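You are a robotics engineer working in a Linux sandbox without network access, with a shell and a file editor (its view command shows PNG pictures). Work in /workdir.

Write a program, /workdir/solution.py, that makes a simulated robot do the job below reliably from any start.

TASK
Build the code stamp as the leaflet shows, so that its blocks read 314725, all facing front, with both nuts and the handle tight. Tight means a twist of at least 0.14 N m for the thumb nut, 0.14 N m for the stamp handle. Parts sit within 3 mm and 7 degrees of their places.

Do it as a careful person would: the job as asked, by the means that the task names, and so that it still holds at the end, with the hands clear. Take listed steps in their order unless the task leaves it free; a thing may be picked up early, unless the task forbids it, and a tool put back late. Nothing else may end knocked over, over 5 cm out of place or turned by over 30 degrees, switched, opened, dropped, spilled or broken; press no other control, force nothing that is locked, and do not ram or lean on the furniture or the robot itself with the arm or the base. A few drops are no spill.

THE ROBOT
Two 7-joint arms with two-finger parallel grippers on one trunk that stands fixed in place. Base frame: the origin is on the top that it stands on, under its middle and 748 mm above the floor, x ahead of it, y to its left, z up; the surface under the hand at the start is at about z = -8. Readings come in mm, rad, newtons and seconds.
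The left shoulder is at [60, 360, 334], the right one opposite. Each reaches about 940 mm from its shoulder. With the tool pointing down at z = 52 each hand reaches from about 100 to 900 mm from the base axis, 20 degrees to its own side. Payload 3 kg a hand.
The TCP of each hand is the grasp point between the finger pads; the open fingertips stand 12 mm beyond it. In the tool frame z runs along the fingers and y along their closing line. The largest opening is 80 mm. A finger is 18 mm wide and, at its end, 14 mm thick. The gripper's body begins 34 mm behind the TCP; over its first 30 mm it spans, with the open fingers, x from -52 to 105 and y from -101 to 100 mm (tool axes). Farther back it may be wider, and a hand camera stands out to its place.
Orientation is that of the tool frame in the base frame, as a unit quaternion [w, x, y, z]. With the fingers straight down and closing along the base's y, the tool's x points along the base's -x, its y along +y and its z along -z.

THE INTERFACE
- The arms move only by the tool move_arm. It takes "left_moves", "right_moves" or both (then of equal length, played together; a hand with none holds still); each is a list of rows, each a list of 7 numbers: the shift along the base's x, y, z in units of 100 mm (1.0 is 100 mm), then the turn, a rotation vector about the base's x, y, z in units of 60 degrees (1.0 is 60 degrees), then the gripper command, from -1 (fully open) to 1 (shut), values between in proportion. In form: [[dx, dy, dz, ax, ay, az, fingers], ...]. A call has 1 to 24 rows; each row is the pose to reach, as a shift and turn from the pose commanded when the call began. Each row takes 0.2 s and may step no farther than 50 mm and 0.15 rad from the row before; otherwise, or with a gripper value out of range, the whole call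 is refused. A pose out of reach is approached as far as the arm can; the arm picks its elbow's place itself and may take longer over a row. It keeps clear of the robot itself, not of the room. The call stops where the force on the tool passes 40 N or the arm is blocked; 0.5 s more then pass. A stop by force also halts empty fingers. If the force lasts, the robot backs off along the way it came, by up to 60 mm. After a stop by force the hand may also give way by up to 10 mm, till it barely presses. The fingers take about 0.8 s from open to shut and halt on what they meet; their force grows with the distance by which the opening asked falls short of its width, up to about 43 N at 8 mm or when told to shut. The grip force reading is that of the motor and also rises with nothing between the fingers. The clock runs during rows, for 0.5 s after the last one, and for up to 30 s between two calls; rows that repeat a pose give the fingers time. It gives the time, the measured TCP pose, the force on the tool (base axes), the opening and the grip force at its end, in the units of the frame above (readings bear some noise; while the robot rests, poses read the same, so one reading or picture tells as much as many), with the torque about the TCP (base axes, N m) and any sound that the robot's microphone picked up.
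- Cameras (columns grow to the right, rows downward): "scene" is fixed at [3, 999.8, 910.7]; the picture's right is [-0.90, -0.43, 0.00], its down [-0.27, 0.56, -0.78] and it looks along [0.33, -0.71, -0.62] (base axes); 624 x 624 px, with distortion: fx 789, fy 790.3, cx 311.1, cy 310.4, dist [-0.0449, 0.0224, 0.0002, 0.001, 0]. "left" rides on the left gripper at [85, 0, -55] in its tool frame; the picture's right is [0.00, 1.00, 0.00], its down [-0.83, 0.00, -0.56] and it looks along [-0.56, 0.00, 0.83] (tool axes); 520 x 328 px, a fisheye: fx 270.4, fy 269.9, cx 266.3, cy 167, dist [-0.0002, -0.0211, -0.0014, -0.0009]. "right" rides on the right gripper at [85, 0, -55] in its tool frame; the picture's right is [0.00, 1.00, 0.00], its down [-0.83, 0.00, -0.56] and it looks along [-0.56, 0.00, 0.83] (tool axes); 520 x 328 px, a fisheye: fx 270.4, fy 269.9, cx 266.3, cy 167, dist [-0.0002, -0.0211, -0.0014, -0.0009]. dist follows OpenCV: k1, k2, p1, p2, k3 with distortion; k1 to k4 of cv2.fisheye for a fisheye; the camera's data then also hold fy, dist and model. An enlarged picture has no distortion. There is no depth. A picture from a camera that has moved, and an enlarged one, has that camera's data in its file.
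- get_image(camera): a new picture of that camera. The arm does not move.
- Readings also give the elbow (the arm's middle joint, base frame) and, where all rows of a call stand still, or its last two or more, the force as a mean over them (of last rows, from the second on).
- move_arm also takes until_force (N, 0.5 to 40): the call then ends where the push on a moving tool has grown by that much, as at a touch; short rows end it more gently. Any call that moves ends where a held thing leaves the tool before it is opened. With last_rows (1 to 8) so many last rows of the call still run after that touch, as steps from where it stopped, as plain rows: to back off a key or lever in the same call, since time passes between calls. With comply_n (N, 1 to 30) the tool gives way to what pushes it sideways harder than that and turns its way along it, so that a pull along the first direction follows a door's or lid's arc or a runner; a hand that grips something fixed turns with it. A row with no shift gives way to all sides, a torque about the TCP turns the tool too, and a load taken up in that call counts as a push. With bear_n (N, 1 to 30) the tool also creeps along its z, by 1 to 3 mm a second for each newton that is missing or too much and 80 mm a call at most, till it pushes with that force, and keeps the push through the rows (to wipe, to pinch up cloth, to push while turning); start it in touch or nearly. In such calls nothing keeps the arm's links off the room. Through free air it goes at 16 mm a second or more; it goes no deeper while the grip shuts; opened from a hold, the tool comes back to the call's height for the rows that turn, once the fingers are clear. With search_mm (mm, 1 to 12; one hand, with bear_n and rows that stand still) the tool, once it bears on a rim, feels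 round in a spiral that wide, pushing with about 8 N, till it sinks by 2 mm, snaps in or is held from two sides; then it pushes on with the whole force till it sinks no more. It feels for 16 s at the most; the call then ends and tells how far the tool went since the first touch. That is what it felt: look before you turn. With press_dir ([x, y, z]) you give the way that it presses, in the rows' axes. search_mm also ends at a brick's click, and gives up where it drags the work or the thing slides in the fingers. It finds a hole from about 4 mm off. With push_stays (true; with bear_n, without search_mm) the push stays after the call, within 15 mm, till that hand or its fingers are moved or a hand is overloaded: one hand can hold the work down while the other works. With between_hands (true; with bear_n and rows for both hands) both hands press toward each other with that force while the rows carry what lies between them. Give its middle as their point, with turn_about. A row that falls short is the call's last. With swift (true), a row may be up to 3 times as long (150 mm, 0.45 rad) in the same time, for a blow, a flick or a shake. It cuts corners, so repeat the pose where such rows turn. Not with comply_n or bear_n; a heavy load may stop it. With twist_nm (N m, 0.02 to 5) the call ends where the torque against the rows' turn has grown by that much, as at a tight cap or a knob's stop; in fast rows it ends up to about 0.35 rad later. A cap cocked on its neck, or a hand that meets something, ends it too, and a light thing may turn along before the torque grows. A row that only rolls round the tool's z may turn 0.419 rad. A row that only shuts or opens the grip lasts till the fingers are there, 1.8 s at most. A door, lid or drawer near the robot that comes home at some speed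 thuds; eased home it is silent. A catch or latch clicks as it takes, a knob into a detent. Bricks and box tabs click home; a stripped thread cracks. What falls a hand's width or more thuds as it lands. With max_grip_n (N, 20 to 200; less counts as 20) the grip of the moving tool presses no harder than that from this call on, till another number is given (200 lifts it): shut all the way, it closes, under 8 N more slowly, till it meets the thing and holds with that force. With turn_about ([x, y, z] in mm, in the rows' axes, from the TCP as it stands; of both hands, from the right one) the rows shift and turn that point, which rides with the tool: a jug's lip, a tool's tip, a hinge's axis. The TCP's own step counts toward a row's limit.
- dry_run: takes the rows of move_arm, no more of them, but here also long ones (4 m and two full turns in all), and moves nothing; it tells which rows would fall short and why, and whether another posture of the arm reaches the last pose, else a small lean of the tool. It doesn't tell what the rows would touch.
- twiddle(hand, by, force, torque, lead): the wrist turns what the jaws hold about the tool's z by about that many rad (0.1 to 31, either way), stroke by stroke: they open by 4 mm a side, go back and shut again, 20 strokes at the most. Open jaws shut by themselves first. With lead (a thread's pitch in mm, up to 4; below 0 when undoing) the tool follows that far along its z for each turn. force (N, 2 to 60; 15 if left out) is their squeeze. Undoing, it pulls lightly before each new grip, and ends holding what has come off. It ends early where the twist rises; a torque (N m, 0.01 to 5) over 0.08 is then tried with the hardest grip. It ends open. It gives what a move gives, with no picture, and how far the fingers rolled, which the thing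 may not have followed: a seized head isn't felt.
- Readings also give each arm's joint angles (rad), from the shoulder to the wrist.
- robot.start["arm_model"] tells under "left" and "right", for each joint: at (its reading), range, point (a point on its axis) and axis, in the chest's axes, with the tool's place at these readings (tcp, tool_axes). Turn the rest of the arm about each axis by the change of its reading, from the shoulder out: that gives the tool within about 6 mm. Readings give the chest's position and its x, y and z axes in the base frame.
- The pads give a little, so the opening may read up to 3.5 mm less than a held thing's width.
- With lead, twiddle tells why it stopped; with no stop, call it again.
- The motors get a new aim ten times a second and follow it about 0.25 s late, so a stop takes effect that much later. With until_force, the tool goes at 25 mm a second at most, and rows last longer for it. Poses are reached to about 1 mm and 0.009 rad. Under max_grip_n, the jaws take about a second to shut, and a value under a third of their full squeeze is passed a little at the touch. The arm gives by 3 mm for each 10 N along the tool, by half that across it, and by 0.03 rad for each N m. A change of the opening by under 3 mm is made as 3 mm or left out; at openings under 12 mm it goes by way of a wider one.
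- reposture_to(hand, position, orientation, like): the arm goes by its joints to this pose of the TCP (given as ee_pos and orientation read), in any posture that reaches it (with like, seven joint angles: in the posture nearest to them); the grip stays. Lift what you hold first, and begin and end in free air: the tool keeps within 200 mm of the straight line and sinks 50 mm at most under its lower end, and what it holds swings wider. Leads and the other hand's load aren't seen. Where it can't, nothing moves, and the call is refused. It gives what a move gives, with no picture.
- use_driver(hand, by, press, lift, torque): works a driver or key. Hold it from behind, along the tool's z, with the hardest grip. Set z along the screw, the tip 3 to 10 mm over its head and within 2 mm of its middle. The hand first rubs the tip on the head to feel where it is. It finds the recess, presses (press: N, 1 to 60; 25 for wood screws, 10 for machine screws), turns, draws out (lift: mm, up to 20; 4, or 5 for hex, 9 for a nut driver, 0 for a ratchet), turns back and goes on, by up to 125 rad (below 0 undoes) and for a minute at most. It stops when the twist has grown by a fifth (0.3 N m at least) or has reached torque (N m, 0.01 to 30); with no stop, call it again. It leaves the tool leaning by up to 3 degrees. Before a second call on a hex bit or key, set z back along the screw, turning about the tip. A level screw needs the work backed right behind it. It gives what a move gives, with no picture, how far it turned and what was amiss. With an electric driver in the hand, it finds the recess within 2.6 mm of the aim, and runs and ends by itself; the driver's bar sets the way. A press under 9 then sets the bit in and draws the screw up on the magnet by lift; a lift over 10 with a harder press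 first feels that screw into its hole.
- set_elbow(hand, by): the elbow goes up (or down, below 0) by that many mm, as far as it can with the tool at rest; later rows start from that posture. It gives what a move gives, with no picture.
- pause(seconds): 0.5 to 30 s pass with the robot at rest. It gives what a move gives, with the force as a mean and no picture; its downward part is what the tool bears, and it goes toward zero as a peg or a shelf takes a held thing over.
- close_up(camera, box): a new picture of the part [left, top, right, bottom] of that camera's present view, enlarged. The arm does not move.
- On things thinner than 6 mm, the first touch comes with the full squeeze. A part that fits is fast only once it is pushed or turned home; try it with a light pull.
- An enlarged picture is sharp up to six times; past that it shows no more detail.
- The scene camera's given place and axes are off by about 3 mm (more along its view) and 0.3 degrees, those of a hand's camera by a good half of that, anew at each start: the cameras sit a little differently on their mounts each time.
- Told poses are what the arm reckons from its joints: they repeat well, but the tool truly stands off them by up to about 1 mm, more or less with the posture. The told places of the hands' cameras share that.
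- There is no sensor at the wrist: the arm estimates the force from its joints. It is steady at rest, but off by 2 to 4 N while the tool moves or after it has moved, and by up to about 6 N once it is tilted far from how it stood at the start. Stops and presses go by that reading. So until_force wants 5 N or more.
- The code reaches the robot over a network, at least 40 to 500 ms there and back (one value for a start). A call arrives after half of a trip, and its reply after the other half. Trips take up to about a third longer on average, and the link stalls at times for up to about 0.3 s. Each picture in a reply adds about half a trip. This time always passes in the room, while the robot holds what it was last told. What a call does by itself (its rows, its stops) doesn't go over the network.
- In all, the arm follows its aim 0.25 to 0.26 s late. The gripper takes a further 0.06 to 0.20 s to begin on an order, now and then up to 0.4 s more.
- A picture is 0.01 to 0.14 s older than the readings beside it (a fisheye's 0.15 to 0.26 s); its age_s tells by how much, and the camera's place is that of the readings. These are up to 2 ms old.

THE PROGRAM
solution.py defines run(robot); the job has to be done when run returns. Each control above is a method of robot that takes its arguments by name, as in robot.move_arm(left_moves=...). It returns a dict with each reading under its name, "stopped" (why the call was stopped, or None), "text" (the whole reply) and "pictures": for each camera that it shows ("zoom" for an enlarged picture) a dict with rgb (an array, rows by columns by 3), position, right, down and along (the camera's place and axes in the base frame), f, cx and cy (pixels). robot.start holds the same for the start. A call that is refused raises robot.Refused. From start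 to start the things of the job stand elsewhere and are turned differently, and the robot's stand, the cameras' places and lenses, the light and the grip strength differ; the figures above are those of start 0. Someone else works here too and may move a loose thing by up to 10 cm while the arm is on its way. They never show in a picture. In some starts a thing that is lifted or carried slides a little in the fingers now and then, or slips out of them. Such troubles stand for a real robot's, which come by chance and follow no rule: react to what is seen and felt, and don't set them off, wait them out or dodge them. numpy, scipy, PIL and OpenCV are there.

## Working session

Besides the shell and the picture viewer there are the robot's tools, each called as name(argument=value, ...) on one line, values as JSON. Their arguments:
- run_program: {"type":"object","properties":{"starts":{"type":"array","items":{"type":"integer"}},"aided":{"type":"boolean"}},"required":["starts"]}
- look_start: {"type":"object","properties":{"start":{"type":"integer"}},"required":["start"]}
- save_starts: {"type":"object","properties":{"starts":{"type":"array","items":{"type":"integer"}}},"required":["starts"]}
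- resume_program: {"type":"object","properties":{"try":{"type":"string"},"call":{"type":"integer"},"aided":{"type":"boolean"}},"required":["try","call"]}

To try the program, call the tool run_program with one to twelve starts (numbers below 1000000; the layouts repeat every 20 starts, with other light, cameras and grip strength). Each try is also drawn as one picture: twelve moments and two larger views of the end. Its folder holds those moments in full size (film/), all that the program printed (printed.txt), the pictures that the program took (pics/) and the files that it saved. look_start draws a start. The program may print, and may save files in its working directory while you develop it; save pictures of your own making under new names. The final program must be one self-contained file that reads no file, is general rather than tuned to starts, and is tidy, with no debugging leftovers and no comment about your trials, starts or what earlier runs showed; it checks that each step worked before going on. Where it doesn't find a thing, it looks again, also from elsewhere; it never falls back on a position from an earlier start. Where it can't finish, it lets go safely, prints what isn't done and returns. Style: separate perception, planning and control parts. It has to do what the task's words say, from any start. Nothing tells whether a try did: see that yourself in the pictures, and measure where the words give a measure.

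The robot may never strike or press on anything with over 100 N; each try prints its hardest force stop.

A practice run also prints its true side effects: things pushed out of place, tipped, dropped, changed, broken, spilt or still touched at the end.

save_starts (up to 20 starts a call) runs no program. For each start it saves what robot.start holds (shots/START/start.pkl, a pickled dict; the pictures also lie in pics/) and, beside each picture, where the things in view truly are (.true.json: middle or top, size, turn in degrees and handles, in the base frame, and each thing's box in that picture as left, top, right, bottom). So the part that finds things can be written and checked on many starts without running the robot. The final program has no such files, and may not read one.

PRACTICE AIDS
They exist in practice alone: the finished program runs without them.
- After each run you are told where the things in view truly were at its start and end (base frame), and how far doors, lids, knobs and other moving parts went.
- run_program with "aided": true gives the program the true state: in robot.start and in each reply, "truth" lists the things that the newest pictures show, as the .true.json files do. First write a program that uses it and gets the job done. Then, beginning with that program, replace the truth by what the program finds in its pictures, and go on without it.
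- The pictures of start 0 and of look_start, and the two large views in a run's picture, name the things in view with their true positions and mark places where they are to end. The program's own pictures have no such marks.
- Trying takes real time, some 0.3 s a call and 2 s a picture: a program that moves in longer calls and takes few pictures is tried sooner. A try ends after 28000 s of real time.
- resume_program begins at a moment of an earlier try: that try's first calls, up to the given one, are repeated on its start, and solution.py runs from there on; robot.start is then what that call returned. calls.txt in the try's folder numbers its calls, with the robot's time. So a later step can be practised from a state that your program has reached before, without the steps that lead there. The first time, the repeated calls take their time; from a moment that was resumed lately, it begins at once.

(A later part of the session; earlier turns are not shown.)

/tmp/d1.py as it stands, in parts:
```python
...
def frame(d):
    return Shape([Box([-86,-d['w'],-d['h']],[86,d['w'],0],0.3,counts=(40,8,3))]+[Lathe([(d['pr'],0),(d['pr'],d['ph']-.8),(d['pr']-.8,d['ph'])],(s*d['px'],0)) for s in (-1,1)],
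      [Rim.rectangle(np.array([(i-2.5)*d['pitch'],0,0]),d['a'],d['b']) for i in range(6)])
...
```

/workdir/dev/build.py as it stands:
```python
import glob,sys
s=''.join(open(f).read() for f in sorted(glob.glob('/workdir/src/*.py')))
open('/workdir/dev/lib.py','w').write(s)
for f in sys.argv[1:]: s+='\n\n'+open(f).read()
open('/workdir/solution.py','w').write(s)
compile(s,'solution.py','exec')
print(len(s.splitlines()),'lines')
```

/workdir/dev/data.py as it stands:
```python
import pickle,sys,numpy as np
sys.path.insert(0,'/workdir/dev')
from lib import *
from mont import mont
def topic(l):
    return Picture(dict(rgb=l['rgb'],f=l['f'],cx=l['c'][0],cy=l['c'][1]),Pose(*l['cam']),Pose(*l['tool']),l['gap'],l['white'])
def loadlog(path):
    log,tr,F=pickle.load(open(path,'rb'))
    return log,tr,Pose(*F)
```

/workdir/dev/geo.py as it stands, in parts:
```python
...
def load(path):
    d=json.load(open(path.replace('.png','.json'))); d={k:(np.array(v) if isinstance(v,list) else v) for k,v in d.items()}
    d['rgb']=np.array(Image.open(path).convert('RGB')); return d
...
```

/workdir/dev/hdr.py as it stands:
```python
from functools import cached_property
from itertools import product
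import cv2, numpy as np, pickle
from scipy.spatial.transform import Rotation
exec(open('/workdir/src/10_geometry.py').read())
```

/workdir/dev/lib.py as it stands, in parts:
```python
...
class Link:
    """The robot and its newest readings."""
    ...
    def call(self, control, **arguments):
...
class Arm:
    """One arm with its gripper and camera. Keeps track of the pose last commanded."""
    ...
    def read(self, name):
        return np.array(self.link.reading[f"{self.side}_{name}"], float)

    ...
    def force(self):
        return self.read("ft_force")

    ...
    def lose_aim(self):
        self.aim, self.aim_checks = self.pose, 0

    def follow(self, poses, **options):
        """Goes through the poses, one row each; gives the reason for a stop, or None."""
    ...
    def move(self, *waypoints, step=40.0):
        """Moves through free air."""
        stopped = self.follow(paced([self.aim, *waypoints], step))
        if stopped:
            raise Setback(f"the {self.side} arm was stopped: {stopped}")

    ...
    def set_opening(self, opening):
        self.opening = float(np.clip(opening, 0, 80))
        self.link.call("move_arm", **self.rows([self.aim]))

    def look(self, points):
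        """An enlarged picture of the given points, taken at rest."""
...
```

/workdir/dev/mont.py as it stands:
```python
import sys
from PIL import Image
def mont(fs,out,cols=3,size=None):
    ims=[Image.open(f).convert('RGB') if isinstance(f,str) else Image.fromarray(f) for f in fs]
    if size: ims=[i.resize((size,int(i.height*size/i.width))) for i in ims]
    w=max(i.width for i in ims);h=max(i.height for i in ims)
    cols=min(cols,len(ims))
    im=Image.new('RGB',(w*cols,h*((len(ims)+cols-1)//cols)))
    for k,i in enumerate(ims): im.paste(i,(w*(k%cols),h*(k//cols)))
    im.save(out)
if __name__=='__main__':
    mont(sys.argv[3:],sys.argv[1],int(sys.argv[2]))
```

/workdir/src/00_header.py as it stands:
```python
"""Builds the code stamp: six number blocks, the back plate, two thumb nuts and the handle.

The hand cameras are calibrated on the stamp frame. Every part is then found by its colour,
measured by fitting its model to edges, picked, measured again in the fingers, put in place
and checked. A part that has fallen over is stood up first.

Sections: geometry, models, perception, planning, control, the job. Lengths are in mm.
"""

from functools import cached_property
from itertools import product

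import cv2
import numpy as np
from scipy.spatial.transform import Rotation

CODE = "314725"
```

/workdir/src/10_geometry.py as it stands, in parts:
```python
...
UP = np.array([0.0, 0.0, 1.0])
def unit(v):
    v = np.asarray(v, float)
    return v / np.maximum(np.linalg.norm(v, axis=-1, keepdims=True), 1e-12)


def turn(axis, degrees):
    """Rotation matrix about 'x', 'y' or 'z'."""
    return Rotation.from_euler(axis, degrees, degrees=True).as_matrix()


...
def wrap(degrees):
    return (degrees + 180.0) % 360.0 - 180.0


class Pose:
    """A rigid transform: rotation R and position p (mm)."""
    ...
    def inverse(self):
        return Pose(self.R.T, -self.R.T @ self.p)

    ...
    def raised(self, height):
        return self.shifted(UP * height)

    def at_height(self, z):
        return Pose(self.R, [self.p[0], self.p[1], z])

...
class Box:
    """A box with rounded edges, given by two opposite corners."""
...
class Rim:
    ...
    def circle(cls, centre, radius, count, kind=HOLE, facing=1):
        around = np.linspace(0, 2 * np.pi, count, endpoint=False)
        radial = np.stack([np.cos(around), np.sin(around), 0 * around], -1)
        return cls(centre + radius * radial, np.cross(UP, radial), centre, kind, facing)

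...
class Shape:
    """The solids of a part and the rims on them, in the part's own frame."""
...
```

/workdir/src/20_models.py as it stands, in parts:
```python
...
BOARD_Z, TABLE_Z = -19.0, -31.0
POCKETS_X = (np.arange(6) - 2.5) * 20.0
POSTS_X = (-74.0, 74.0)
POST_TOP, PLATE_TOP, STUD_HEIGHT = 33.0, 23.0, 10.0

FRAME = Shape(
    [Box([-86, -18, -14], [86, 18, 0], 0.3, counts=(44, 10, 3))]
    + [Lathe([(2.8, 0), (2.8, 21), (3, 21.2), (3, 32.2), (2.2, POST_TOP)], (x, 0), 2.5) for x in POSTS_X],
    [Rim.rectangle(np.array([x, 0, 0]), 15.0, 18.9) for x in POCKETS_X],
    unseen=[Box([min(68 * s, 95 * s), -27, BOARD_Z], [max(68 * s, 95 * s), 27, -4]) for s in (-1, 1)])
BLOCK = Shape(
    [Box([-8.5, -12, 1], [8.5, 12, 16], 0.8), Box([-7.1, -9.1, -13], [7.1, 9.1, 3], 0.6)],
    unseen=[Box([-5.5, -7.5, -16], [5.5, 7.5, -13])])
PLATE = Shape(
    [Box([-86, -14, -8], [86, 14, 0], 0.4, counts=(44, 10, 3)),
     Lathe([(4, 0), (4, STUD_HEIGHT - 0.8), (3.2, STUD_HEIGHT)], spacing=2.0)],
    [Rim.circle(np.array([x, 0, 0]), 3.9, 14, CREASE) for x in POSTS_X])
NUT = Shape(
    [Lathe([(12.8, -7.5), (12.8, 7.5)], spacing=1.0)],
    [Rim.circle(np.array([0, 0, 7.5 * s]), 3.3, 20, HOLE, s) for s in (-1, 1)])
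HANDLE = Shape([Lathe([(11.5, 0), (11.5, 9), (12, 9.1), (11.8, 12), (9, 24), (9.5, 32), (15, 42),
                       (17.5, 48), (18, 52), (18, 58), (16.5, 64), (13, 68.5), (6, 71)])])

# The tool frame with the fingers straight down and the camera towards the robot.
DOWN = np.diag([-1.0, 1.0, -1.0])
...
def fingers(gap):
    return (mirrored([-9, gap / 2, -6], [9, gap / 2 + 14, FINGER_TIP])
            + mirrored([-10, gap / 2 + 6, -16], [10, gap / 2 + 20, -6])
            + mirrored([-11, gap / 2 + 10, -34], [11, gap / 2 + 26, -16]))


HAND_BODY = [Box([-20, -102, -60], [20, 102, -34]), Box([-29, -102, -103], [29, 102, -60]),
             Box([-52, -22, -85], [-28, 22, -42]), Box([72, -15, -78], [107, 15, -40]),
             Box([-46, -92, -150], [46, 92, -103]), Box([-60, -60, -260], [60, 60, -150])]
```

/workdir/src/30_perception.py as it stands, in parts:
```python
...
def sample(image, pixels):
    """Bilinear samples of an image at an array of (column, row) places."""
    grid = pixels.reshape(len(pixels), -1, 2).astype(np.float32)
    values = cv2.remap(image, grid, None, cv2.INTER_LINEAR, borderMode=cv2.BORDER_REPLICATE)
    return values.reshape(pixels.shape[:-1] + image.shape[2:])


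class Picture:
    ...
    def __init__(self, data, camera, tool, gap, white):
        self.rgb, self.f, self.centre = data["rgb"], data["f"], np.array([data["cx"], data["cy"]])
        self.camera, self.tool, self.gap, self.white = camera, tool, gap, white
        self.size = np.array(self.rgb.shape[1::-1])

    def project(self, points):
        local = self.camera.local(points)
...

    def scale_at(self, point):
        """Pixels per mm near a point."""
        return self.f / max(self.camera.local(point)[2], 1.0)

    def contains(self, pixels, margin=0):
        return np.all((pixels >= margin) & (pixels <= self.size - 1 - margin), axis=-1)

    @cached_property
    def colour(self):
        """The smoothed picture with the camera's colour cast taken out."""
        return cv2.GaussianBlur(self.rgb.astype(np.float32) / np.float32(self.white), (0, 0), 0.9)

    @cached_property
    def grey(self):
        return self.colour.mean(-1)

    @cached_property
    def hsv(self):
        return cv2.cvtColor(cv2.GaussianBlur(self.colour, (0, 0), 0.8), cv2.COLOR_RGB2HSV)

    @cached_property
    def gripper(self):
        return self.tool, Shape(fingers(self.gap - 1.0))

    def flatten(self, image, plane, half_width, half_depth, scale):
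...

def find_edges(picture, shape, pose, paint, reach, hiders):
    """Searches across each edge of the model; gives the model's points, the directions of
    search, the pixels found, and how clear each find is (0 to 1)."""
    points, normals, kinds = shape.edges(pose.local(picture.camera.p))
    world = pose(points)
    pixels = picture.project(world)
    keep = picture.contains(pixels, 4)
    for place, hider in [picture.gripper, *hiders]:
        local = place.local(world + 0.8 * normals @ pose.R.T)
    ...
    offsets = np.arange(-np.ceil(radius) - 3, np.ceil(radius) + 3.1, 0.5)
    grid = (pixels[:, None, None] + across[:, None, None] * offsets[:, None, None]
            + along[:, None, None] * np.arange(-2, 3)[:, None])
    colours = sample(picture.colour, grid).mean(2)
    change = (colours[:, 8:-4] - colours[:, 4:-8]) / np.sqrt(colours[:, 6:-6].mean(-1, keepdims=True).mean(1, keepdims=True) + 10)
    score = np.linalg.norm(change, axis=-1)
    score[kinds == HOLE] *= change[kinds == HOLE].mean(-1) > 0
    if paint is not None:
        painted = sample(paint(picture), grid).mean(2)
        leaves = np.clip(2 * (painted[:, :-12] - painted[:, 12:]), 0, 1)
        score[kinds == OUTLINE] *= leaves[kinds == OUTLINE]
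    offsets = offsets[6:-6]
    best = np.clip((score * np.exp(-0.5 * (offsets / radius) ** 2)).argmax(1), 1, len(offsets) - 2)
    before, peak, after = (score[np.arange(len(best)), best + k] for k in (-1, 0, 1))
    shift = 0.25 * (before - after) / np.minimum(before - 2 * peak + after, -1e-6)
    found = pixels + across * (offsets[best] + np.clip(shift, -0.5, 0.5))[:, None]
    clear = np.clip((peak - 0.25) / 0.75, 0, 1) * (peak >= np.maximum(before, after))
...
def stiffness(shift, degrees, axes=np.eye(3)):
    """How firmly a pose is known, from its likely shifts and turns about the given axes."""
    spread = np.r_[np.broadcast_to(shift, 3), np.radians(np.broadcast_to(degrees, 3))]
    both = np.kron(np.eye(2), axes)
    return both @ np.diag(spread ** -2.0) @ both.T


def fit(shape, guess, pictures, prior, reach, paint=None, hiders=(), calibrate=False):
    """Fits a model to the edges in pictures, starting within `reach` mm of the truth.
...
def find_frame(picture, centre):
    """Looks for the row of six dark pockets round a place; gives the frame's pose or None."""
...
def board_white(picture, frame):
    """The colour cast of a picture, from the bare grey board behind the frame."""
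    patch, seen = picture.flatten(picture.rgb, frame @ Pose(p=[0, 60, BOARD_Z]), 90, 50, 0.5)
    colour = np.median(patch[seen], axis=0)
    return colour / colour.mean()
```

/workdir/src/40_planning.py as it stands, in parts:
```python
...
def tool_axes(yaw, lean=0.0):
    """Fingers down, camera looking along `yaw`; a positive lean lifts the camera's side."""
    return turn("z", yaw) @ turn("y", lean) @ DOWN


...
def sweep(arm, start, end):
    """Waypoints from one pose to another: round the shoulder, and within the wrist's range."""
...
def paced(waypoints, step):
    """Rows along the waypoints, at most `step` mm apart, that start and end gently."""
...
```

```bash
cd /workdir && python3 - <<'E'
import json,numpy as np,sys
for s in range(20):
    T={}
    for c in('scene','left','right'):
        for t in json.load(open(f'shots/{s}/pics/000_{c}.true.json'))['things']: T[t['name']]=t
    if 'stamp frame' in T: b=T['stamp frame']; d=[0,0]
    elif 'stamp kit board' in T: b=T['stamp kit board']; d=[0,30]
    else: b=T['number zero block']; d=[-200,20]
    a=np.radians(b['yaw']); R=np.array([[np.cos(a),-np.sin(a)],[np.sin(a),np.cos(a)]]); o=np.array(b['centre'][:2])-R@d
    def loc(n): return (*np.round((np.array(T[n]['centre'][:2])-o)@R).astype(int).tolist(), int(T[n]['yaw']-b['yaw'])) if n in T else None
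    print(s,o.round(),b['yaw'],'board',loc('stamp kit board'),'leaf',loc('leaflet'),'basket',loc('returns basket'),'plate',loc('back plate'),'handle',loc('stamp handle'),T.get('stamp handle',{}).get('tilt'))
E
cat dev/dims.py; grep -n "" runs/004_start4/printed.txt | head -30 | cut -c1-200
```

```text
0 [326.  71.] -101.0 board None leaf (3, 299, 0) basket (-499, 98, 0) plate (231, 47, 0) handle (294, -44, 0) 0
1 [340.  -7.] -99.0 board (0, 30, 0) leaf (3, 300, 0) basket (-499, 100, 0) plate (230, 48, 0) handle (300, 8, 102) 84
2 [305. -70.] -92.0 board (0, 30, 0) leaf (3, 299, 0) basket (-500, 99, 0) plate (230, 48, 0) handle (295, -43, 0) 0
3 [324.  68.] -101.0 board (0, 31, 0) leaf (0, 294, 0) basket (-500, 96, 0) plate (230, 50, 0) handle (300, -21, 0) 84
4 [274. -69.] -85.0 board None leaf (9, 300, 0) basket None plate (230, 50, 0) handle (295, -41, 0) 0
5 [332.  10.] -79.0 board None leaf (-42, 296, 0) basket None plate (230, 48, 0) handle (294, -42, 0) 0
6 [294. -18.] -90.0 board (0, 30, 0) leaf (19, 296, 1) basket (-500, 94, 0) plate (230, 51, 0) handle (312, -19, 154) 84
7 [260.  93.] -98.0 board None leaf (1, 300, 0) basket (-499, 96, 0) plate (230, 49, 0) handle (295, -41, 0) 0
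8 [258. -19.] -90.0 board (1, 30, 0) leaf (2, 299, 0) basket (-499, 98, 0) plate (231, 48, 0) handle (295, -42, 0) 0
9 [266.  97.] -103.0 board None leaf (2, 297, 0) basket (-500, 96, 0) plate (230, 46, 0) handle (294, -44, 0) 0
10 [316.  62.] -87.0 board (0, 30, 0) leaf (2, 300, 0) basket (-499, 99, 0) plate (230, 48, 0) handle (294, -42, 0) 0
11 [326. -66.] -93.0 board (0, 29, 0) leaf (1, 299, 0) basket (-500, 96, 0) plate (231, 49, 0) handle (296, -42, 0) 0
12 [282. -90.] -85.0 board (0, 30, 0) leaf (-24, 295, 1) basket None plate (229, 51, 0) handle (296, -38, 0) 0
13 [306.  63.] -98.0 board (0, 29, 0) leaf (-3, 300, 0) basket (-500, 90, 0) plate (230, 52, 0) handle (295, -38, 0) 0
14 [313. -39.] -84.0 board (0, 30, 0) leaf (-2, 300, 0) basket (-500, 91, 0) plate (230, 51, 0) handle (296, -38, 0) 0
15 [319.  79.] -101.0 board None leaf (-1, 299, 0) basket (-500, 93, 0) plate (230, 51, 0) handle (286, 17, 90) 84
16 [319. -14.] -101.0 board None leaf (-2, 301, 0) basket (-500, 93, 0) plate (230, 54, 0) handle (296, -36, 0) 0
17 [314.   6.] -83.0 board None leaf (0, 299, 0) basket (-500, 96, 0) plate (231, 49, 0) handle (295, -40, 0) 0
18 [266.  96.] -104.0 board (0, 30, 0) leaf (23, 295, 1) basket (-501, 94, 0) plate (229, 51, 0) handle (295, -39, 0) 0
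19 [322. -78.] -98.0 board (0, 30, 0) leaf (0, 300, 0) basket (-500, 96, 0) plate (229, 50, 0) handle None None
exec(open('/workdir/dev/hdr.py').read())
import sys; sys.path.insert(0,'/workdir/dev')
from mont import mont
from scipy.optimize import least_squares
from scipy.ndimage import map_coordinates
class Pic:
    def __init__(s,p):
        M=np.stack([p['right'],p['down'],p['along']],1); U,_,V=np.linalg.svd(M)
        s.cam=Pose(U@V,p['position']); s.f=p['f']; s.c=np.array([p['cx'],p['cy']]); s.rgb=p['rgb']
        s.im=cv2.GaussianBlur(np.sqrt(p['rgb'].astype(np.float32)),(0,0),0.8)
    def proj(s,X):
        c=s.cam.local(X); return s.f*c[...,:2]/c[...,2:]+s.c
def measure(pic,X,N,K,R):
    uv=pic.proj(X); n=unit(pic.proj(X+0.1*N)-uv); t=n[:,::-1]*[1,-1]
    s=np.arange(-R-1,R+1.01,0.5)
    g=uv[:,None,None]+n[:,None,None]*s[None,:,None,None]+t[:,None,None]*np.arange(-2,3)[None,None,:,None]
    P=np.stack([map_coordinates(pic.im[...,c],[g[...,1],g[...,0]],order=1,mode='nearest') for c in range(3)],-1).mean(2)
    d=P[:,2:]-P[:,:-2]; sc=np.linalg.norm(d,axis=-1); s=s[1:-1]
    sc=np.where((K==HOLE)[:,None],np.maximum(d.mean(-1),0)*1.7,sc)
    k=np.clip((sc*np.exp(-0.5*(s/R)**2)).argmax(1),1,len(s)-2); i=np.arange(len(k))
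    a,b,c=sc[i,k-1],sc[i,k],sc[i,k+1]
    off=s[k]+0.5*np.clip(0.5*(a-c)/np.minimum(a-2*b+c,-1e-6),-1,1)
    ok=(b>0.12)&(uv.min(1)>5)&(uv.max(1)<514)
    return uv+n*off[:,None],n,ok,b
def fitdims(pics,pose0,make,d0,free,ranges=(12,8,5,3,3,2),poses=None,sig=(1,1,1,.004,.004,.004),hold=2):
    d=dict(d0); poses=poses or [pose0]*len(pics); base=list(poses)
    for it,R in enumerate(ranges):
        sh=make(d); rows=[]; fr=free if it>=hold else []
        sh2=[make({**d,k:d[k]+0.01}) for k in fr]
        J=[];r=[];W=[]
        for vi,(pic,P) in enumerate(zip(pics,poses)):
            eye=P.local(pic.cam.p)
            def alle(s): return list(map(np.concatenate,zip(*(x.edges(eye) for x in s.drawn))))
            X,N,K,S=alle(sh); S=S&~sh.blocks(X,unit(eye-X))
            m,n,ok,st=measure(pic,P(X),N@P.R.T,K,R*max(1,pic.f/np.linalg.norm(eye)/6)); ok&=S
            def res(P,X): return ((pic.proj(P(X))-m)*n).sum(1)
            r0=res(P,X); j=np.zeros((len(X),6*len(pics)+len(fr)))
            for k in range(6):
                e=np.zeros(6);e[k]=1e-4; j[:,6*vi+k]=(res(P.nudged(e),X)-r0)/1e-4
            for k,s2 in enumerate(sh2):
                X2=alle(s2)[0]
                if len(X2)!=len(X):
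                    from scipy.spatial import cKDTree
                    X2=X2[cKDTree(X2).query(X)[1]]
                j[:,6*len(pics)+k]=(res(P,X2)-r0)/0.01
            J.append(j[ok]);r.append(r0[ok]);W.append(np.where(K[ok]==CREASE,.6,1))
            pic.last=(pic.proj(P(X))[ok],m[ok],r0[ok])
        J=np.vstack(J);r=np.concatenate(r);W=np.concatenate(W); x=np.zeros(J.shape[1])
        pr=np.r_[np.tile(1/np.array(sig)**2,len(pics)),np.full(len(fr),1.)]
        for _ in range(8):
            e=r+J@x; w=W/(1+(e/max(R/4,.6))**2)**2
            x=-np.linalg.solve(J.T@(J*w[:,None])+np.diag(pr),J.T@(w*r))
        poses=[P.nudged(x[6*i:6*i+6]) for i,P in enumerate(poses)]
        for k,key in enumerate(fr): d[key]+=x[6*len(pics)+k]
    print({k:round(float(v),2) for k,v in d.items()})
    out=[]
    for pic,P in zip(pics,poses):
        print('  ',np.round(P.p,2),np.round(Rotation.from_matrix(P.R).as_euler('xyz',degrees=True),2),'med',np.round(np.median(np.abs(pic.last[2])),2))
        im=pic.rgb.copy()
        for a,b,e in zip(*pic.last):
            cv2.circle(im,tuple(np.round(a*4).astype(int)),3,(0,255,0) if abs(e)<1 else (255,0,255),-1,cv2.LINE_AA,2)
        out.append(im)
    return d,poses,out
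1:left hand would fall short: row 1 (row 1: joint 4 at its end (1 is at the shoulder); short by 79.0 mm and 0.262 rad; another posture of the arm reaches the last pose)
2:go left [450 500 300] -> [449.5, 499.9, 299.8] rot err [0.   0.11 0.11] None [] 1.3s [-0.072, -0.38, -0.265, 2.545, -0.117, 0.967, -0.253] [-0.5, -2.0, 1.0] 79.9
3:go right [300 -50 200] -> [299.4, -50.1, 199.9] rot err [ 0.    0.16 -0.  ] None [] 1.7s [0.613, -0.257, 0.319, 2.728, 0.127, 0.66, -0.75] [0.2, 0.0, 0.9] 79.9
4:right (336, 376, 30) every row is in reach
5:left (336, 376, 30) every row is in reach
6:right (285, 401, 30) every row is in reach
7:left (285, 401, 30) left hand would fall short: row 1, 2 (row 1: the arm would meet the robot's body; short by 45.0 mm and 0.297 rad; another posture of the arm reaches the last pose)
8:right (404, 362, 30) every row is in reach
9:left (404, 362, 30) every row is in reach
10:right (253, 397, 30) right hand would fall short: row 1, 2 (row 1: the arm would meet the other arm; short by 45.0 mm and 0.017 rad; another posture of the arm reaches the last pose)
11:left (253, 397, 30) left hand would fall short: row 1, 2 (row 1: joint 2, 4 at its end (1 is at the shoulder); short by 71.0 mm and 0.436 rad; another posture of the arm reaches the last pose)
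12:right (198, 226, 30) every row is in reach
13:left (198, 226, 30) left hand would fall short: row 1, 2 (row 1: the arm would meet the robot's body; short by 186.0 mm and 0.803 rad; another posture of the arm reaches the last pose)
14:right (210, 281, 30) right hand would fall short: row 2 (row 2: the arm would meet the robot's body; short by 89.0 mm and 0.0 rad; no clear posture reaches the last pose from here; it does with the
15:left (210, 281, 30) left hand would fall short: row 1, 2 (row 1: the arm would meet the robot's body; short by 159.0 mm and 0.768 rad; no clear posture reaches the last pose from here; it does with
16:{'stopped': None, 'text': "right hand would fall short: row 2 (row 2: the arm would meet the robot's body; short by 89.0 mm and 0.0 rad; no clear posture reaches the last pose from here; it does wi
17:go right [279.9  82.2  89. ] -> [280.5, 82.2, 89.1] rot err [ 0.41 -0.06 -0.11] None [] 0.9s [0.723, 0.325, 0.354, 2.403, -0.26, 0.452, -0.365] [0.0, -0.1, 1.2] 40.0
18:go right [279.9  82.2  39. ] -> [279.7, 82.2, 39.4] rot err [-0.24 -0.09 -0.19] None [] 0.8s [0.78, 0.457, 0.274, 2.381, -0.358, 0.335, -0.295] [0.8, -0.2, 1.2] 40.0
19:clock: 12.9
20:left_ee_pos: [449.5, 500.0, 299.8]
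21:left_orientation: [0.0, 0.0, 1.0, 0.0]
22:left_ft_force: [-0.3, -1.7, 0.1]
23:left_mean force: [-0.22, -1.66, 0.14]
24:left_ft_torque: [0.23, -0.12, 0.02]
25:left_finger_gap: 79.9
26:left_finger_force: 0.2
27:left_joint angles: [-0.072, -0.38, -0.265, 2.545, -0.119, 0.967, -0.253]
28:left_elbow: [15.0, 378.1, 656.9]
29:right_ee_pos: [279.9, 82.0, 39.5]
30:right_orientation: [-0.001, 0.738, -0.675, -0.003]
```

```bash
cd /workdir && python3 - <<'E'
import re
s=open('src/20_models.py').read()
i=s.index('# The tool frame with the fingers')
s=s[:i]+'''# The kit's board with its ribs and rests; and keep-out space beyond its back and its left end.
BENCH = Shape(
    [Box([-390, -120, TABLE_Z], [390, 180, BOARD_Z])]
    + [Box([x - 11, y - 14, BOARD_Z], [x + 11, y + 14, BOARD_Z + 6])
       for x in (-150, -200, -250, -300) for y in (-50, 20)]
    + [Box([x - 5, 29, BOARD_Z], [x + 5, 71, BOARD_Z + 10]) for x in (180, 280)]
    + [Box([-280, 195 + 14 * k, TABLE_Z], [280, 700, 10 + 40 * k]) for k in range(7)]
    + [Box([-700, 380, TABLE_Z], [700, 700, 700]), Box([-700, -80, TABLE_Z], [-400, 700, 90])])


@dataclass
class Kind:
    """What parts of one kind have in common; all in the part's own frame."""

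    shape: Shape
    rests: list     # directions that can point up when it lies on the board, upright first
    sides: list     # ways to close the fingers on it: (angle about z, width)
    holds: list     # (height of the spot between the pads, how far that lies beyond the TCP)
    entry: float    # how far above its place it meets the pocket, post or stud
    pitch: float = 0.0

    @property
    def round(self):
        return self.pitch > 0


ALL_ROUND = range(0, 360, 15)
BLOCKS = Kind(BLOCK, [UP, [1, 0, 0], [0, 1, 0], -UP], [(90, 24), (270, 24), (0, 17), (180, 17)],
              [(8.5, 6), (9, 9), (12, 9)], entry=17)
PLATES = Kind(PLATE, [UP], [(90, 28), (270, 28)], [(-4, 6), (-4, 10)], entry=18)
NUTS = Kind(NUT, [UP, [0, 1, 0]], [(a, 26) for a in ALL_ROUND], [(0, 6.5), (0, 3)], entry=10, pitch=1.0)
HANDLES = Kind(HANDLE, [UP, [0, 0.995, 0.1]], [(a, 36) for a in ALL_ROUND], [(54, 3), (54, 6)],
               entry=10, pitch=1.25)


'''+s[i:]
open('src/20_models.py','w').write(s)
s=open('src/00_header.py').read()
s=s.replace("from functools import","from dataclasses import dataclass\nfrom functools import")
open('src/00_header.py','w').write(s)

s=open('src/10_geometry.py').read()
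s=s.replace('''    @cached_property
    def hulls(self):
        return [np.array(list(product(*zip(self.low, self.high))))]
''','''    @cached_property
    def hulls(self):
        return [np.array(list(product(*zip(self.low, self.high))))]

    def surface(self, spacing):
        """Points all over the faces."""
        lines = [np.linspace(a, b, int(np.ceil((b - a) / spacing)) + 1) for a, b in zip(self.low, self.high)]
        points = np.stack(np.meshgrid(*lines), -1).reshape(-1, 3)
        return points[((points == self.low) | (points == self.high)).any(1)]
''')
open('src/10_geometry.py','w').write(s)

s=open('src/30_perception.py').read()
s=s.replace('''        self.size = np.array(self.rgb.shape[1::-1])
''','''        self.size = np.array(self.rgb.shape[1::-1])
        self.masks = {}
''')
s=s.replace('''    @cached_property
    def gripper(self):''','''    def painted(self, paint):
        if paint not in self.masks:
            self.masks[paint] = np.float32(paint(self))
        return self.masks[paint]

    @cached_property
    def gripper(self):''')
s=s.replace("sample(paint(picture), grid)","sample(picture.painted(paint), grid)")
s=s.replace('''def find_edges(''','''def ramp(values, low, high):
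    return np.clip((values - low) / (high - low), 0, 1)


def hue_paint(hue, spread, vivid):
    """A test for pixels near a hue (degrees) and at least so saturated; from 0 to 1."""
    def paint(picture):
        hues, saturation, _ = cv2.split(picture.hsv)
        return (ramp(np.abs(wrap(hues - hue)), 1.3 * spread, 0.7 * spread)
                * ramp(saturation, vivid - 0.08, vivid + 0.08))
    return paint


def against_board(picture):
    """The brightness of each pixel over that of the board around it."""
    small = cv2.resize(picture.grey, None, fx=0.125, fy=0.125, interpolation=cv2.INTER_AREA)
    around = cv2.medianBlur(np.uint8(np.clip(small, 1, 255)), 31)
    return picture.grey / cv2.resize(np.float32(around), picture.grey.shape[::-1])


def black_paint(picture):
    return ramp(against_board(picture), 0.7, 0.5) * ramp(picture.hsv[..., 1], 0.4, 0.25)


def white_paint(picture):
    return ramp(against_board(picture), 1.05, 1.25) * ramp(picture.hsv[..., 1], 0.25, 0.15)


def find_edges(''',1)
open('src/30_perception.py','w').write(s)
E
cat >> src/40_planning.py <<'E'


def arm_points(arm, tool):
    """Points on the wrist and the lower forearm for a pose of the tool, with the elbow up."""
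    flange = wrist = tool([0, 0, -207])
    for _ in range(3):
        span = np.clip(np.linalg.norm(wrist - arm.shoulder), 100, UPPER_ARM + FOREARM - 1)
        along = unit(wrist - arm.shoulder)
        foot = (span ** 2 + UPPER_ARM ** 2 - FOREARM ** 2) / (2 * span)
        elbow = arm.shoulder + foot * along + np.sqrt(UPPER_ARM ** 2 - foot ** 2) * unit(UP - along[2] * along)
        forearm = unit(elbow - wrist)
        axis = unit(np.cross(forearm, tool.R[:, 2]))
        wrist = flange + 88 * np.cross(tool.R[:, 2], axis)
    centres = [wrist + side * axis + up * forearm for side, up in
               ((-10, 0), (30, 0), (75, 0), (65, 60), (45, 120), (10, 180), (0, 240))]
    return (np.array([*centres, (wrist + flange) / 2])[:, None] + 60 * LOWER_BALL).reshape(-1, 3)


class Terrain:
    """A height map of the bench, the parts on it and the robot's own stands."""

    HALF = 700

    def __init__(self, frame, things, columns):
        self.frame, self.grown = frame, {}
        hulls = [frame.local(pose(hull)) for pose, shape in things for hull in shape.hulls]
        self.heights = np.full((2 * self.HALF, 2 * self.HALF), TABLE_Z, np.float32)
        for hull in sorted(hulls, key=lambda hull: hull[:, 2].max()):
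            outline = cv2.convexHull(np.int32(np.round(hull[:, :2]) + self.HALF))
            cv2.fillConvexPoly(self.heights, outline, float(hull[:, 2].max()))
        for place, radius in columns:
            cv2.circle(self.heights, np.int32(frame.local(place)[:2] + self.HALF), radius, 700.0, -1)

    def room(self, points, margin):
        """How far points are above all that lies within `margin` mm of them."""
        if margin not in self.grown:
            disc = cv2.getStructuringElement(cv2.MORPH_ELLIPSE, (2 * margin + 1,) * 2)
            self.grown[margin] = cv2.dilate(self.heights, disc)
        local = self.frame.local(points)
        cells = np.clip(np.round(local[:, :2]).astype(int) + self.HALF, 0, 2 * self.HALF - 1)
        return (local[:, 2] - self.grown[margin][cells[:, 1], cells[:, 0]]).min()

    def slack(self, arm, tool, opening, margin):
        """How far the robot could sink from a pose before it comes too close to something."""
        return min(self.room(tool(finger_points(opening)), margin) - 1.0,
                   self.room(tool(HAND_POINTS), margin + 3) - 3.0,
                   self.room(arm_points(arm, tool), 12) - 5.0)


def clear_of(frame, tool, load=()):
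    """The pose, raised if need be so that hand and load pass over anything loose on the board."""
    lowest = frame.local(tool(np.vstack([HAND_POINTS, finger_points(80), *load])))[:, 2].min()
    return tool.raised(max(0.0, CLEAR_Z - lowest))


def route(arm, terrain, start, end, load=()):
    """Waypoints up from one pose, over the bench and down to another; None if there is no way."""
    path = [clear_of(terrain.frame, pose, load) for pose in (start, end)]
    path = [clear_of(terrain.frame, pose, load) for pose in [path[0], *sweep(arm, *path)]]
    for k, pose in enumerate(path):
        slack = min([terrain.slack(arm, pose, 80, 3)] + [terrain.room(pose(points), 6) - 10 for points in load])
        if slack < -150:
            return None
        path[k] = pose.raised(max(0.0, -slack))
    return [*path, end]


def viewpoint(arm, target, yaw, distance, slant, lean=0.0):
    """The tool's pose for a look at a target along `yaw`, `slant` degrees off the vertical."""
    R = tool_axes(yaw, lean)
    eye = target + turn("z", yaw) @ turn("y", -slant) @ (UP * distance)
    return Pose(R, eye - R @ arm.mount.p)


@dataclass
class Grip:
    """A way to hold a part: the tool's pose in the part's frame."""

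    tool: Pose
    width: float
    slant: float    # degrees between the tool and the part's axis
    rank: int       # 0 for the firmest hold


def grips(kind, slants):
    for (angle, width), slant, (rank, (height, depth)) in product(kind.sides, slants, enumerate(kind.holds)):
        R = tool_axes(angle - 90, slant)
        yield Grip(Pose(R, UP * height - depth * R[:, 2]), width, slant, rank)
E
python3 - <<'E'
s=open('/workdir/src/20_models.py').read()
s+='''HAND_POINTS = np.vstack([box.surface(9.0) for box in HAND_BODY])


@cache
def finger_points(gap):
    return np.vstack([box.surface(4.0) for box in fingers(gap)])


UPPER_ARM, FOREARM = 327.0, 393.0
LOWER_BALL = np.array([turn("z", yaw) @ turn("y", tilt) @ -UP
                       for tilt in range(0, 91, 18) for yaw in np.linspace(0, 360, 1 + tilt // 5)])
'''
s=s.replace("POST_TOP, PLATE_TOP, STUD_HEIGHT = 33.0, 23.0, 10.0\n","POST_TOP, PLATE_TOP, STUD_HEIGHT = 33.0, 23.0, 10.0\nCLEAR_Z = 62.0\n")
open('/workdir/src/20_models.py','w').write(s)
s=open('/workdir/src/00_header.py').read()
s=s.replace("import cached_property","import cache, cached_property")
open('/workdir/src/00_header.py','w').write(s)
E
cat > dev/mech.py <<'E'
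import pickle,time
LOG=[]
def keep(p,tag,**k):
    LOG.append(dict(tag=tag,rgb=p.rgb,f=p.f,c=p.centre,cam=(p.camera.R,p.camera.p),tool=(p.tool.R,p.tool.p),gap=p.gap,white=p.white,**k)); return p
def show(P): return f"{P.p.round(2)} {Rotation.from_matrix(P.R).as_euler('xyz',degrees=True).round(2)}"
HUES={'3':(42,12,.4),'1':(-1,11,.35),'4':(124,35,.22),'7':(270,25,.22),'2':(18,10,.4),'5':(218,25,.3)}
NAMES=dict(zip('314725','three one four seven two five'.split()))
def run(robot):
    try: main(robot)
    finally: pickle.dump((LOG,[],(np.eye(3),np.zeros(3))),open('log.pkl','wb'))
def main(robot):
    link=Link(robot); L,R=Arm(link,'left'),Arm(link,'right')
    truth={(t['name'],tuple(t['centre'])):t for t in robot.start['truth']}
    def go(a,T):
        z=max(a.aim.p[2],T.p[2]); a.move(a.aim.at_height(z),*sweep(a,a.aim.at_height(z),T.at_height(z)),T)
    def park(a): a.move(a.aim.at_height(300)); go(a,Pose(tool_axes(0),[380,600 if a is L else -600,380]))
    park(L)
    R.move(R.aim.at_height(380)); go(R,Pose(tool_axes(0),[250,0,300]))
    c=np.array([300,0,25.]); p=R.look(c+np.array([[-130,-230,0],[-130,230,0],[160,0,0]]))
    F=find_frame(p,c)
    for t in link.call('get_image',camera='right')['truth']: truth[(t['name'],tuple(t['centre']))]=t
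    def calibrate(a,sg,F):
        pics=[]
        for psi in (0,60,120,180):
            go(a,Pose(tool_axes(F.yaw+90+sg*psi),F([0,0,85])))
            pics.append(keep(a.look(np.vstack([F(FRAME.corners),a.pose([[0,55,-12],[0,-55,-12]])])),'cal'))
        F,s,m=fit(FRAME,F,pics,stiffness(3,(.3,.3,1)),6,calibrate=True)
        a.white=board_white(pics[0],F)
        a.set_opening(0)
        go(a,Pose(tool_axes(F.yaw+90+sg*90),F([0,60,85]))); a.move(a.aim.at_height(F([0,60,BOARD_Z+12+8])[2]))
        st=a.follow([a.aim.raised(-k*.8) for k in range(1,20)],until_force=7)
        dz=a.pose.p[2]-12-F([0,60,BOARD_Z])[2]+0.3*a.force[2]*0
        print('touch',st,a.force,'dz',round(dz,2))
        a.move(a.aim.raised(80)); a.set_opening(80)
        a.correction=m@Pose(p=(a.mount@m).R.T@[0,0,-dz]); F=F.raised(dz)
        print(a.side,show(F),round(s,2),'mount',(a.mount.R@a.correction.p).round(2))
        return F
    placed=[]
    def do(a,F,t,kind,paint,goal,psi,psi2):
        sh=kind.shape; P=Pose(turn('z',t['yaw']),np.array(t['centre'])-sh.middle); pics=[]
        box=lambda P: P(sh.middle)+(P(sh.corners)-P(sh.middle))*(1+12/sh.radius)
        width=kind.sides[0][1]; a.set_opening(width+12)
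        h,d=kind.holds[0]
        for y in (psi-np.sign(psi)*50,psi):
            go(a,clear_of(F,viewpoint(a,P(sh.middle),F.yaw+90+y,150,28))); pics.append(keep(a.look(box(P)),t['name']))
        P,s,_=fit(sh,P,pics,stiffness(3,(.2,.2,5)),3,paint)
        print(t['name'],show(F.inverse()@P),round(s,2))
        if kind.round: P=Pose(F.R,P.p)
        T=Pose(P.R@tool_axes(90+psi),P([0,0,h+d]))
        go(a,clear_of(F,T))
        st=a.follow(paced([a.aim,T],8),until_force=8)
        held=a.pose.inverse()@P
        a.set_opening(0); link.call('pause',seconds=.5)
        print('  grip',st,a.gap,a.read('finger_force'),a.force, 'held0',show(held))
        q=keep(a.look(box(P)),'held'); H,s,_=fit(sh,a.pose@held,[q],stiffness(2,5),2,paint); print('  low ',show((a.pose@held).inverse()@H),round(s,2))
        load=[held(sh.corners)]
        a.move(a.aim.raised(10),step=3); a.move(clear_of(F,a.aim,load),step=15)
        G=F@goal; T=Pose(F.R@tool_axes(90+psi2),G([0,0,h+d]))
        go(a,clear_of(F,T,load)); a.move(T.raised(kind.entry+6),step=15)
        q=keep(a.look(box(a.pose@held)),'held'); hid=[(F,FRAME),*placed]
        H,s,_=fit(sh,a.pose@held,[q],stiffness(2,5),3,paint); print('  high',show((a.pose@held).inverse()@H),round(s,2),a.gap)
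        H,s,_=fit(sh,a.pose@held,[q],stiffness(.3,.5),2,paint); print('  tight',show((a.pose@held).inverse()@H),round(s,2))
        q=keep(a.look(F(FRAME.corners)),'frame')
        F2,s,_=fit(FRAME,F,[q],stiffness((2,2,.2),(.05,.05,.5)),3,None,[(H,sh),*placed]); print('  frame',show(F.inverse()@F2),round(s,2))
        held=a.pose.inverse()@H; G=F2@goal
        if kind.round: T=Pose(T.R,G.p-T.R@held.p)
        else: T=G@held.inverse()
        a.move(T.raised(kind.entry+1.5),step=2); print('  at',(a.pose.p-T.raised(kind.entry+1.5).p).round(2),a.force)
        st=a.follow([T.raised(z) for z in np.linspace(kind.entry+.5,-1.5,19)],until_force=6)
        print('  in',st,(a.pose.p-T.p).round(2),a.force)
        if kind.round:
            keep(a.look(box(a.pose@held)),'held')
            for k in range(4):
                r=link.call('twiddle',hand=a.side,by=25,force=20,torque=0.2,lead=kind.pitch); a.lose_aim()
                print('  tw',r['stopped'],(a.pose.p-T.p).round(2),a.gap,a.force,[l for l in r['text'].split('\n') if not l.startswith(('left_','right_','chest'))][:4])
                keep(a.look(box(G)),'screw')
                if r['stopped']: break
        a.set_opening(width+10)
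        a.move(clear_of(F,a.aim),step=15)
        q=keep(a.look(box(G)),'seated'); S,s,_=fit(sh,G,[q],stiffness(2,3),3,paint,hid); print('  seated',show(G.inverse()@S),round(s,2))
        placed.append((G,sh))
    F=calibrate(R,1,F)
    for k,dgt in enumerate(CODE):
        t=[t for (n,_),t in truth.items() if n==f'number {NAMES[dgt]} block'][0]
        do(R,F,t,BLOCKS,hue_paint(*HUES[dgt]),Pose(p=[POCKETS_X[k],0,-1]),90,90)
    park(R); F=calibrate(L,-1,F)
    get=lambda name:[t for (n,_),t in truth.items() if n==name]
    do(L,F,get('back plate')[0],PLATES,black_paint,Pose(p=[0,0,PLATE_TOP]),-90,-90)
    for t,x in zip(get('thumb nut'),POSTS_X): do(L,F,t,NUTS,hue_paint(39,12,.4),Pose(p=[x,0,PLATE_TOP+7.5]),-45,-45)
    do(L,F,get('stamp handle')[0],HANDLES,hue_paint(28,17,.3),Pose(p=[0,0,PLATE_TOP]),-45,-45)
    park(L)
E
python3 dev/build.py dev/mech.py
```

```text
965 lines
```

run_program(starts=[10], aided=true)

```text
start 10: the program crashed; ended at 236 s after 135 calls; force stops 0; side effects: none; picture: runs/011_start10/film.png
truly, at the start (base frame, mm): number one block middle [325.0, 313.0, 20.0], turned -87.0 degrees; number two block middle [253.0, 360.0, 20.0], turned -87.0 degrees; number three block middle [329.0, 213.0, 20.0], turned -87.0 degrees; number four block middle [257.0, 260.0, 20.0], turned -87.0 degrees; number five block middle [323.0, 363.0, 20.0], turned -87.0 degrees; number seven block middle [260.0, 210.0, 20.0], turned -87.0 degrees; back plate middle [376.0, -165.0, 24.0], turned -87.0 degrees; thumb nut middle [283.0, -99.0, 12.0], turned -87.0 degrees; thumb nut middle [286.0, -159.0, 12.0], turned -87.0 degrees; stamp handle middle [289.0, -234.0, 40.0], turned -87.0 degrees; leaflet middle [616.0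, 76.0, 125.0], turned -87.0 degrees; red t-shirt middle [380.0, 574.0, 29.0], its own corners (two of the hem, then the upper outer ends) [[312.0, 577.0, -3.0], [373.0, 574.0, -2.0], [418.0, 485.0, -1.0], [320.0, 634.0, -3.0]], the middle of its top edge [483.0, 555.0, -2.0], 19% lying open; returns basket middle [389.0, 566.0, 25.0], turned -87.0 degrees; stamp kit board middle [346.0, 64.0, 6.0], turned -87.0 degrees; number zero block middle [327.0, 263.0, 20.0], turned -87.0 degrees; stamp frame middle [316.0, 62.0, 33.0], turned -87.0 degrees
truly, at the end (base frame, mm): number one block middle [314.0, 93.0, 22.0], turned -87.0 degrees; number two block middle [253.0, 360.0, 20.0], turned -87.0 degrees; number three block middle [314.0, 112.0, 22.0], turned -88.0 degrees; number four block middle [316.0, 72.0, 22.0], turned -87.0 degrees; number five block middle [323.0, 363.0, 20.0], turned -87.0 degrees; number seven block middle [317.0, 53.0, 22.0], turned -87.0 degrees; back plate middle [376.0, -165.0, 24.0], turned -87.0 degrees; thumb nut middle [283.0, -99.0, 12.0], turned -87.0 degrees; thumb nut middle [286.0, -159.0, 12.0], turned -87.0 degrees; stamp handle middle [289.0, -234.0, 40.0], turned -87.0 degrees; number six block middle [255.0, 310.0, 20.0], turned -87.0 degrees; number zero block middle [327.0, 263.0, 20.0], turned -87.0 degrees; red t-shirt middle [380.0, 574.0, 29.0], its own corners (two of the hem, then the upper outer ends) [[312.0, 577.0, -3.0], [373.0, 574.0, -2.0], [418.0, 485.0, -1.0], [320.0, 634.0, -3.0]], the middle of its top edge [483.0, 555.0, -2.0], 19% lying open; returns basket middle [389.0, 566.0, 25.0], turned -87.0 degrees; stamp frame middle [316.0, 62.0, 33.0], turned -87.0 degrees; stamp kit board middle [346.0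, 64.0, 6.0], turned -87.0 degrees
lock [-200.12  -49.45   -2.41] [-0.01 -0.08 -0.12] 0.7
  grip None 23.6 21.6 [-2.2  0.4  1.3] held0 [-0.05 -0.2  14.03] [ 1.7997e+02  1.6000e-01 -3.0000e-02]
  low  [ 0.78 -0.54  0.41] [-1.13 -0.42  1.81] 0.66
  high [ 0.71  0.03 -0.27] [ 1.68 -1.02 -2.22] 0.74 23.6
  tight [-0.04 -0.07 -0.63] [ 0.11 -0.32 -0.12] 0.74
  frame [-0.16  0.23 -0.08] [-0.   -0.02 -0.11] 0.59
  at [-0.4  -0.12 -0.08] [ 0.  -0.2  1.7]
  in stopped in row 19 (right hand): the force on the tool changed by as much as was asked; the commanded pose now lies on the row's line, as far along as the tool got [0.3  0.08 0.42] [-1.7 -0.7  1.2]
  seated [-0.09  0.    0.76] [0.04 1.23 0.22] 0.78
number seven block [-149.85  -49.58   -1.92] [ 0.11  0.03 -0.26] 0.63
  grip None 23.2 22.0 [-0.3 -0.5  0.3] held0 [ 0.14 -0.04 14.78] [ 1.7986e+02 -4.0000e-02  1.9000e-01]
  low  [ 0.45 -0.35 -0.27] [ 0.34 -0.94  0.15] 0.83
  high [-2.11  0.02 -5.24] [ 0.99 -8.83 -0.63] 0.56 23.2
  tight [-0.23  0.09 -0.01] [0.02 0.09 0.01] 0.18
  frame [-0.22  0.01  0.03] [ 0.   -0.02 -0.08] 0.56
  at [-0.41  0.75  0.05] [-1.1 -1.3  0.2]
  in stopped in row 17 (right hand): the force on the tool changed by as much as was asked; the commanded pose now lies on the row's line, as far along as the tool got [0.09 0.25 4.55] [-1.7 -1.3  0.2]
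  seated [-0.17 -0.09  0.69] [ 0.03 -1.1   0.44] 0.97
Traceback (most recent call last):
  File "solution.py", line 883, in run
    try: main(robot)
         ~~~~^^^^^^^
  File "solution.py", line 959, in main
    do(R,F,t,BLOCKS,hue_paint(*HUES[dgt]),Pose(p=[POCKETS_X[k],0,-1]),90,90)
    ~~^^^^^^^^^^^^^^^^^^^^^^^^^^^^^^^^^^^^^^^^^^^^^^^^^^^^^^^^^^^^^^^^^^^^^^
  File "solution.py", line 919, in do
    go(a,clear_of(F,viewpoint(a,P(sh.middle),F.yaw+90+y,150,28))); pics.append(keep(a.look(box(P)),t['name']))
    ~~^^^^^^^^^^^^^^^^^^^^^^^^^^^^^^^^^^^^^^^^^^^^^^^^^^^^^^^^^^^
  File "solution.py", line 889, in go
    z=max(a.aim.p[2],T.p[2]); a.move(a.aim.at_height(z),*sweep(a,a.aim.at_height(z),T.at_height(z)),T)
                              ~~~~~~^^^^^^^^^^^^^^^^^^^^^^^^^^^^^^^^^^^^^^^^^^^^^^^^^^^^^^^^^^^^^^^^^^
  File "solution.py", line 850, in move
    raise Setback(f"the {self.side} arm was stopped: {stopped}")
<run_path>.Setback: the right arm was stopped: fell short
```

```bash
cd /workdir; cut -c1-150 runs/011_start10/printed.txt | head -40; python3 - <<'E'
import sys; sys.path.insert(0,'/workdir/dev')
from data import *
log,tr,F=loadlog('/workdir/runs/011_start10/log.pkl')
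mont([l['rgb'] for l in log[4:]],'/tmp/m.png',6,300)
E
```

```text
touch stopped in row 15 (right hand): the force on the tool changed by as much as was asked; the commanded pose now lies on the row's line, as far alo
right [316.22  62.06  23.12] [-2.000e-02 -7.000e-02 -8.733e+01] 0.74 mount [-1.55 -0.21 -0.4 ]
number three block [-149.99   20.43   -2.24] [-0.01 -0.47 -0.21] 0.69
  grip None 23.6 22.2 [-0.7 -1.2  1.1] held0 [-0.24  0.86 14.82] [ 1.7998e+02 -1.0000e-01  5.0000e-02]
  low  [-2.71 -1.52 -2.08] [-2.9   1.19  2.56] 0.42
  high [ 0.29  0.6  -0.47] [-0.13 -0.44 -0.6 ] 0.82 23.6
  tight [ 0.25  0.52 -0.47] [-0.16 -0.28  0.03] 0.81
  frame [0.15 0.12 0.07] [-0.   -0.01 -0.07] 0.58
  at [0.42 0.14 0.39] [-1.3 -0.3 -0.6]
  in stopped in row 19 (right hand): the force on the tool changed by as much as was asked; the commanded pose now lies on the row's line, as far alon
  seated [-0.12  0.03  0.91] [ 0.11  0.76 -0.31] 0.92
number one block [-250.05   20.69   -2.57] [ 0.09 -0.05 -0.35] 0.59
  grip None 23.6 22.3 [-0.5 -0.8  0.9] held0 [-0.15  0.25 14.58] [-1.7992e+02 -4.0000e-02 -5.0000e-02]
  low  [ 1.24 -0.16  0.77] [-1.   -1.05  1.17] 0.76
  high [-0.12 -0.04 -0.2 ] [ 0.49 -0.87 -1.48] 0.8 23.6
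  tight [-0.04 -0.09 -0.13] [-0.17 -0.62 -0.22] 0.76
  frame [-0.07  0.02  0.12] [ 0.   -0.01 -0.11] 0.56
  at [0.17 0.21 0.1 ] [-1.8 -1.2  1.3]
  in None [-0.33  0.01  0.1 ] [-1.5 -0.6  4.6]
  seated [ 0.28 -0.24  0.43] [ 0.07 -1.13  0.06] 0.91
number four block [-200.12  -49.45   -2.41] [-0.01 -0.08 -0.12] 0.7
  grip None 23.6 21.6 [-2.2  0.4  1.3] held0 [-0.05 -0.2  14.03] [ 1.7997e+02  1.6000e-01 -3.0000e-02]
  low  [ 0.78 -0.54  0.41] [-1.13 -0.42  1.81] 0.66
  high [ 0.71  0.03 -0.27] [ 1.68 -1.02 -2.22] 0.74 23.6
  tight [-0.04 -0.07 -0.63] [ 0.11 -0.32 -0.12] 0.74
  frame [-0.16  0.23 -0.08] [-0.   -0.02 -0.11] 0.59
  at [-0.4  -0.12 -0.08] [ 0.  -0.2  1.7]
  in stopped in row 19 (right hand): the force on the tool changed by as much as was asked; the commanded pose now lies on the row's line, as far alon
  seated [-0.09  0.    0.76] [0.04 1.23 0.22] 0.78
number seven block [-149.85  -49.58   -1.92] [ 0.11  0.03 -0.26] 0.63
  grip None 23.2 22.0 [-0.3 -0.5  0.3] held0 [ 0.14 -0.04 14.78] [ 1.7986e+02 -4.0000e-02  1.9000e-01]
  low  [ 0.45 -0.35 -0.27] [ 0.34 -0.94  0.15] 0.83
  high [-2.11  0.02 -5.24] [ 0.99 -8.83 -0.63] 0.56 23.2
  tight [-0.23  0.09 -0.01] [0.02 0.09 0.01] 0.18
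  frame [-0.22  0.01  0.03] [ 0.   -0.02 -0.08] 0.56
  at [-0.41  0.75  0.05] [-1.1 -1.3  0.2]
  in stopped in row 17 (right hand): the force on the tool changed by as much as was asked; the commanded pose now lies on the row's line, as far alon
  seated [-0.17 -0.09  0.69] [ 0.03 -1.1   0.44] 0.97
Traceback (most recent call last):
```

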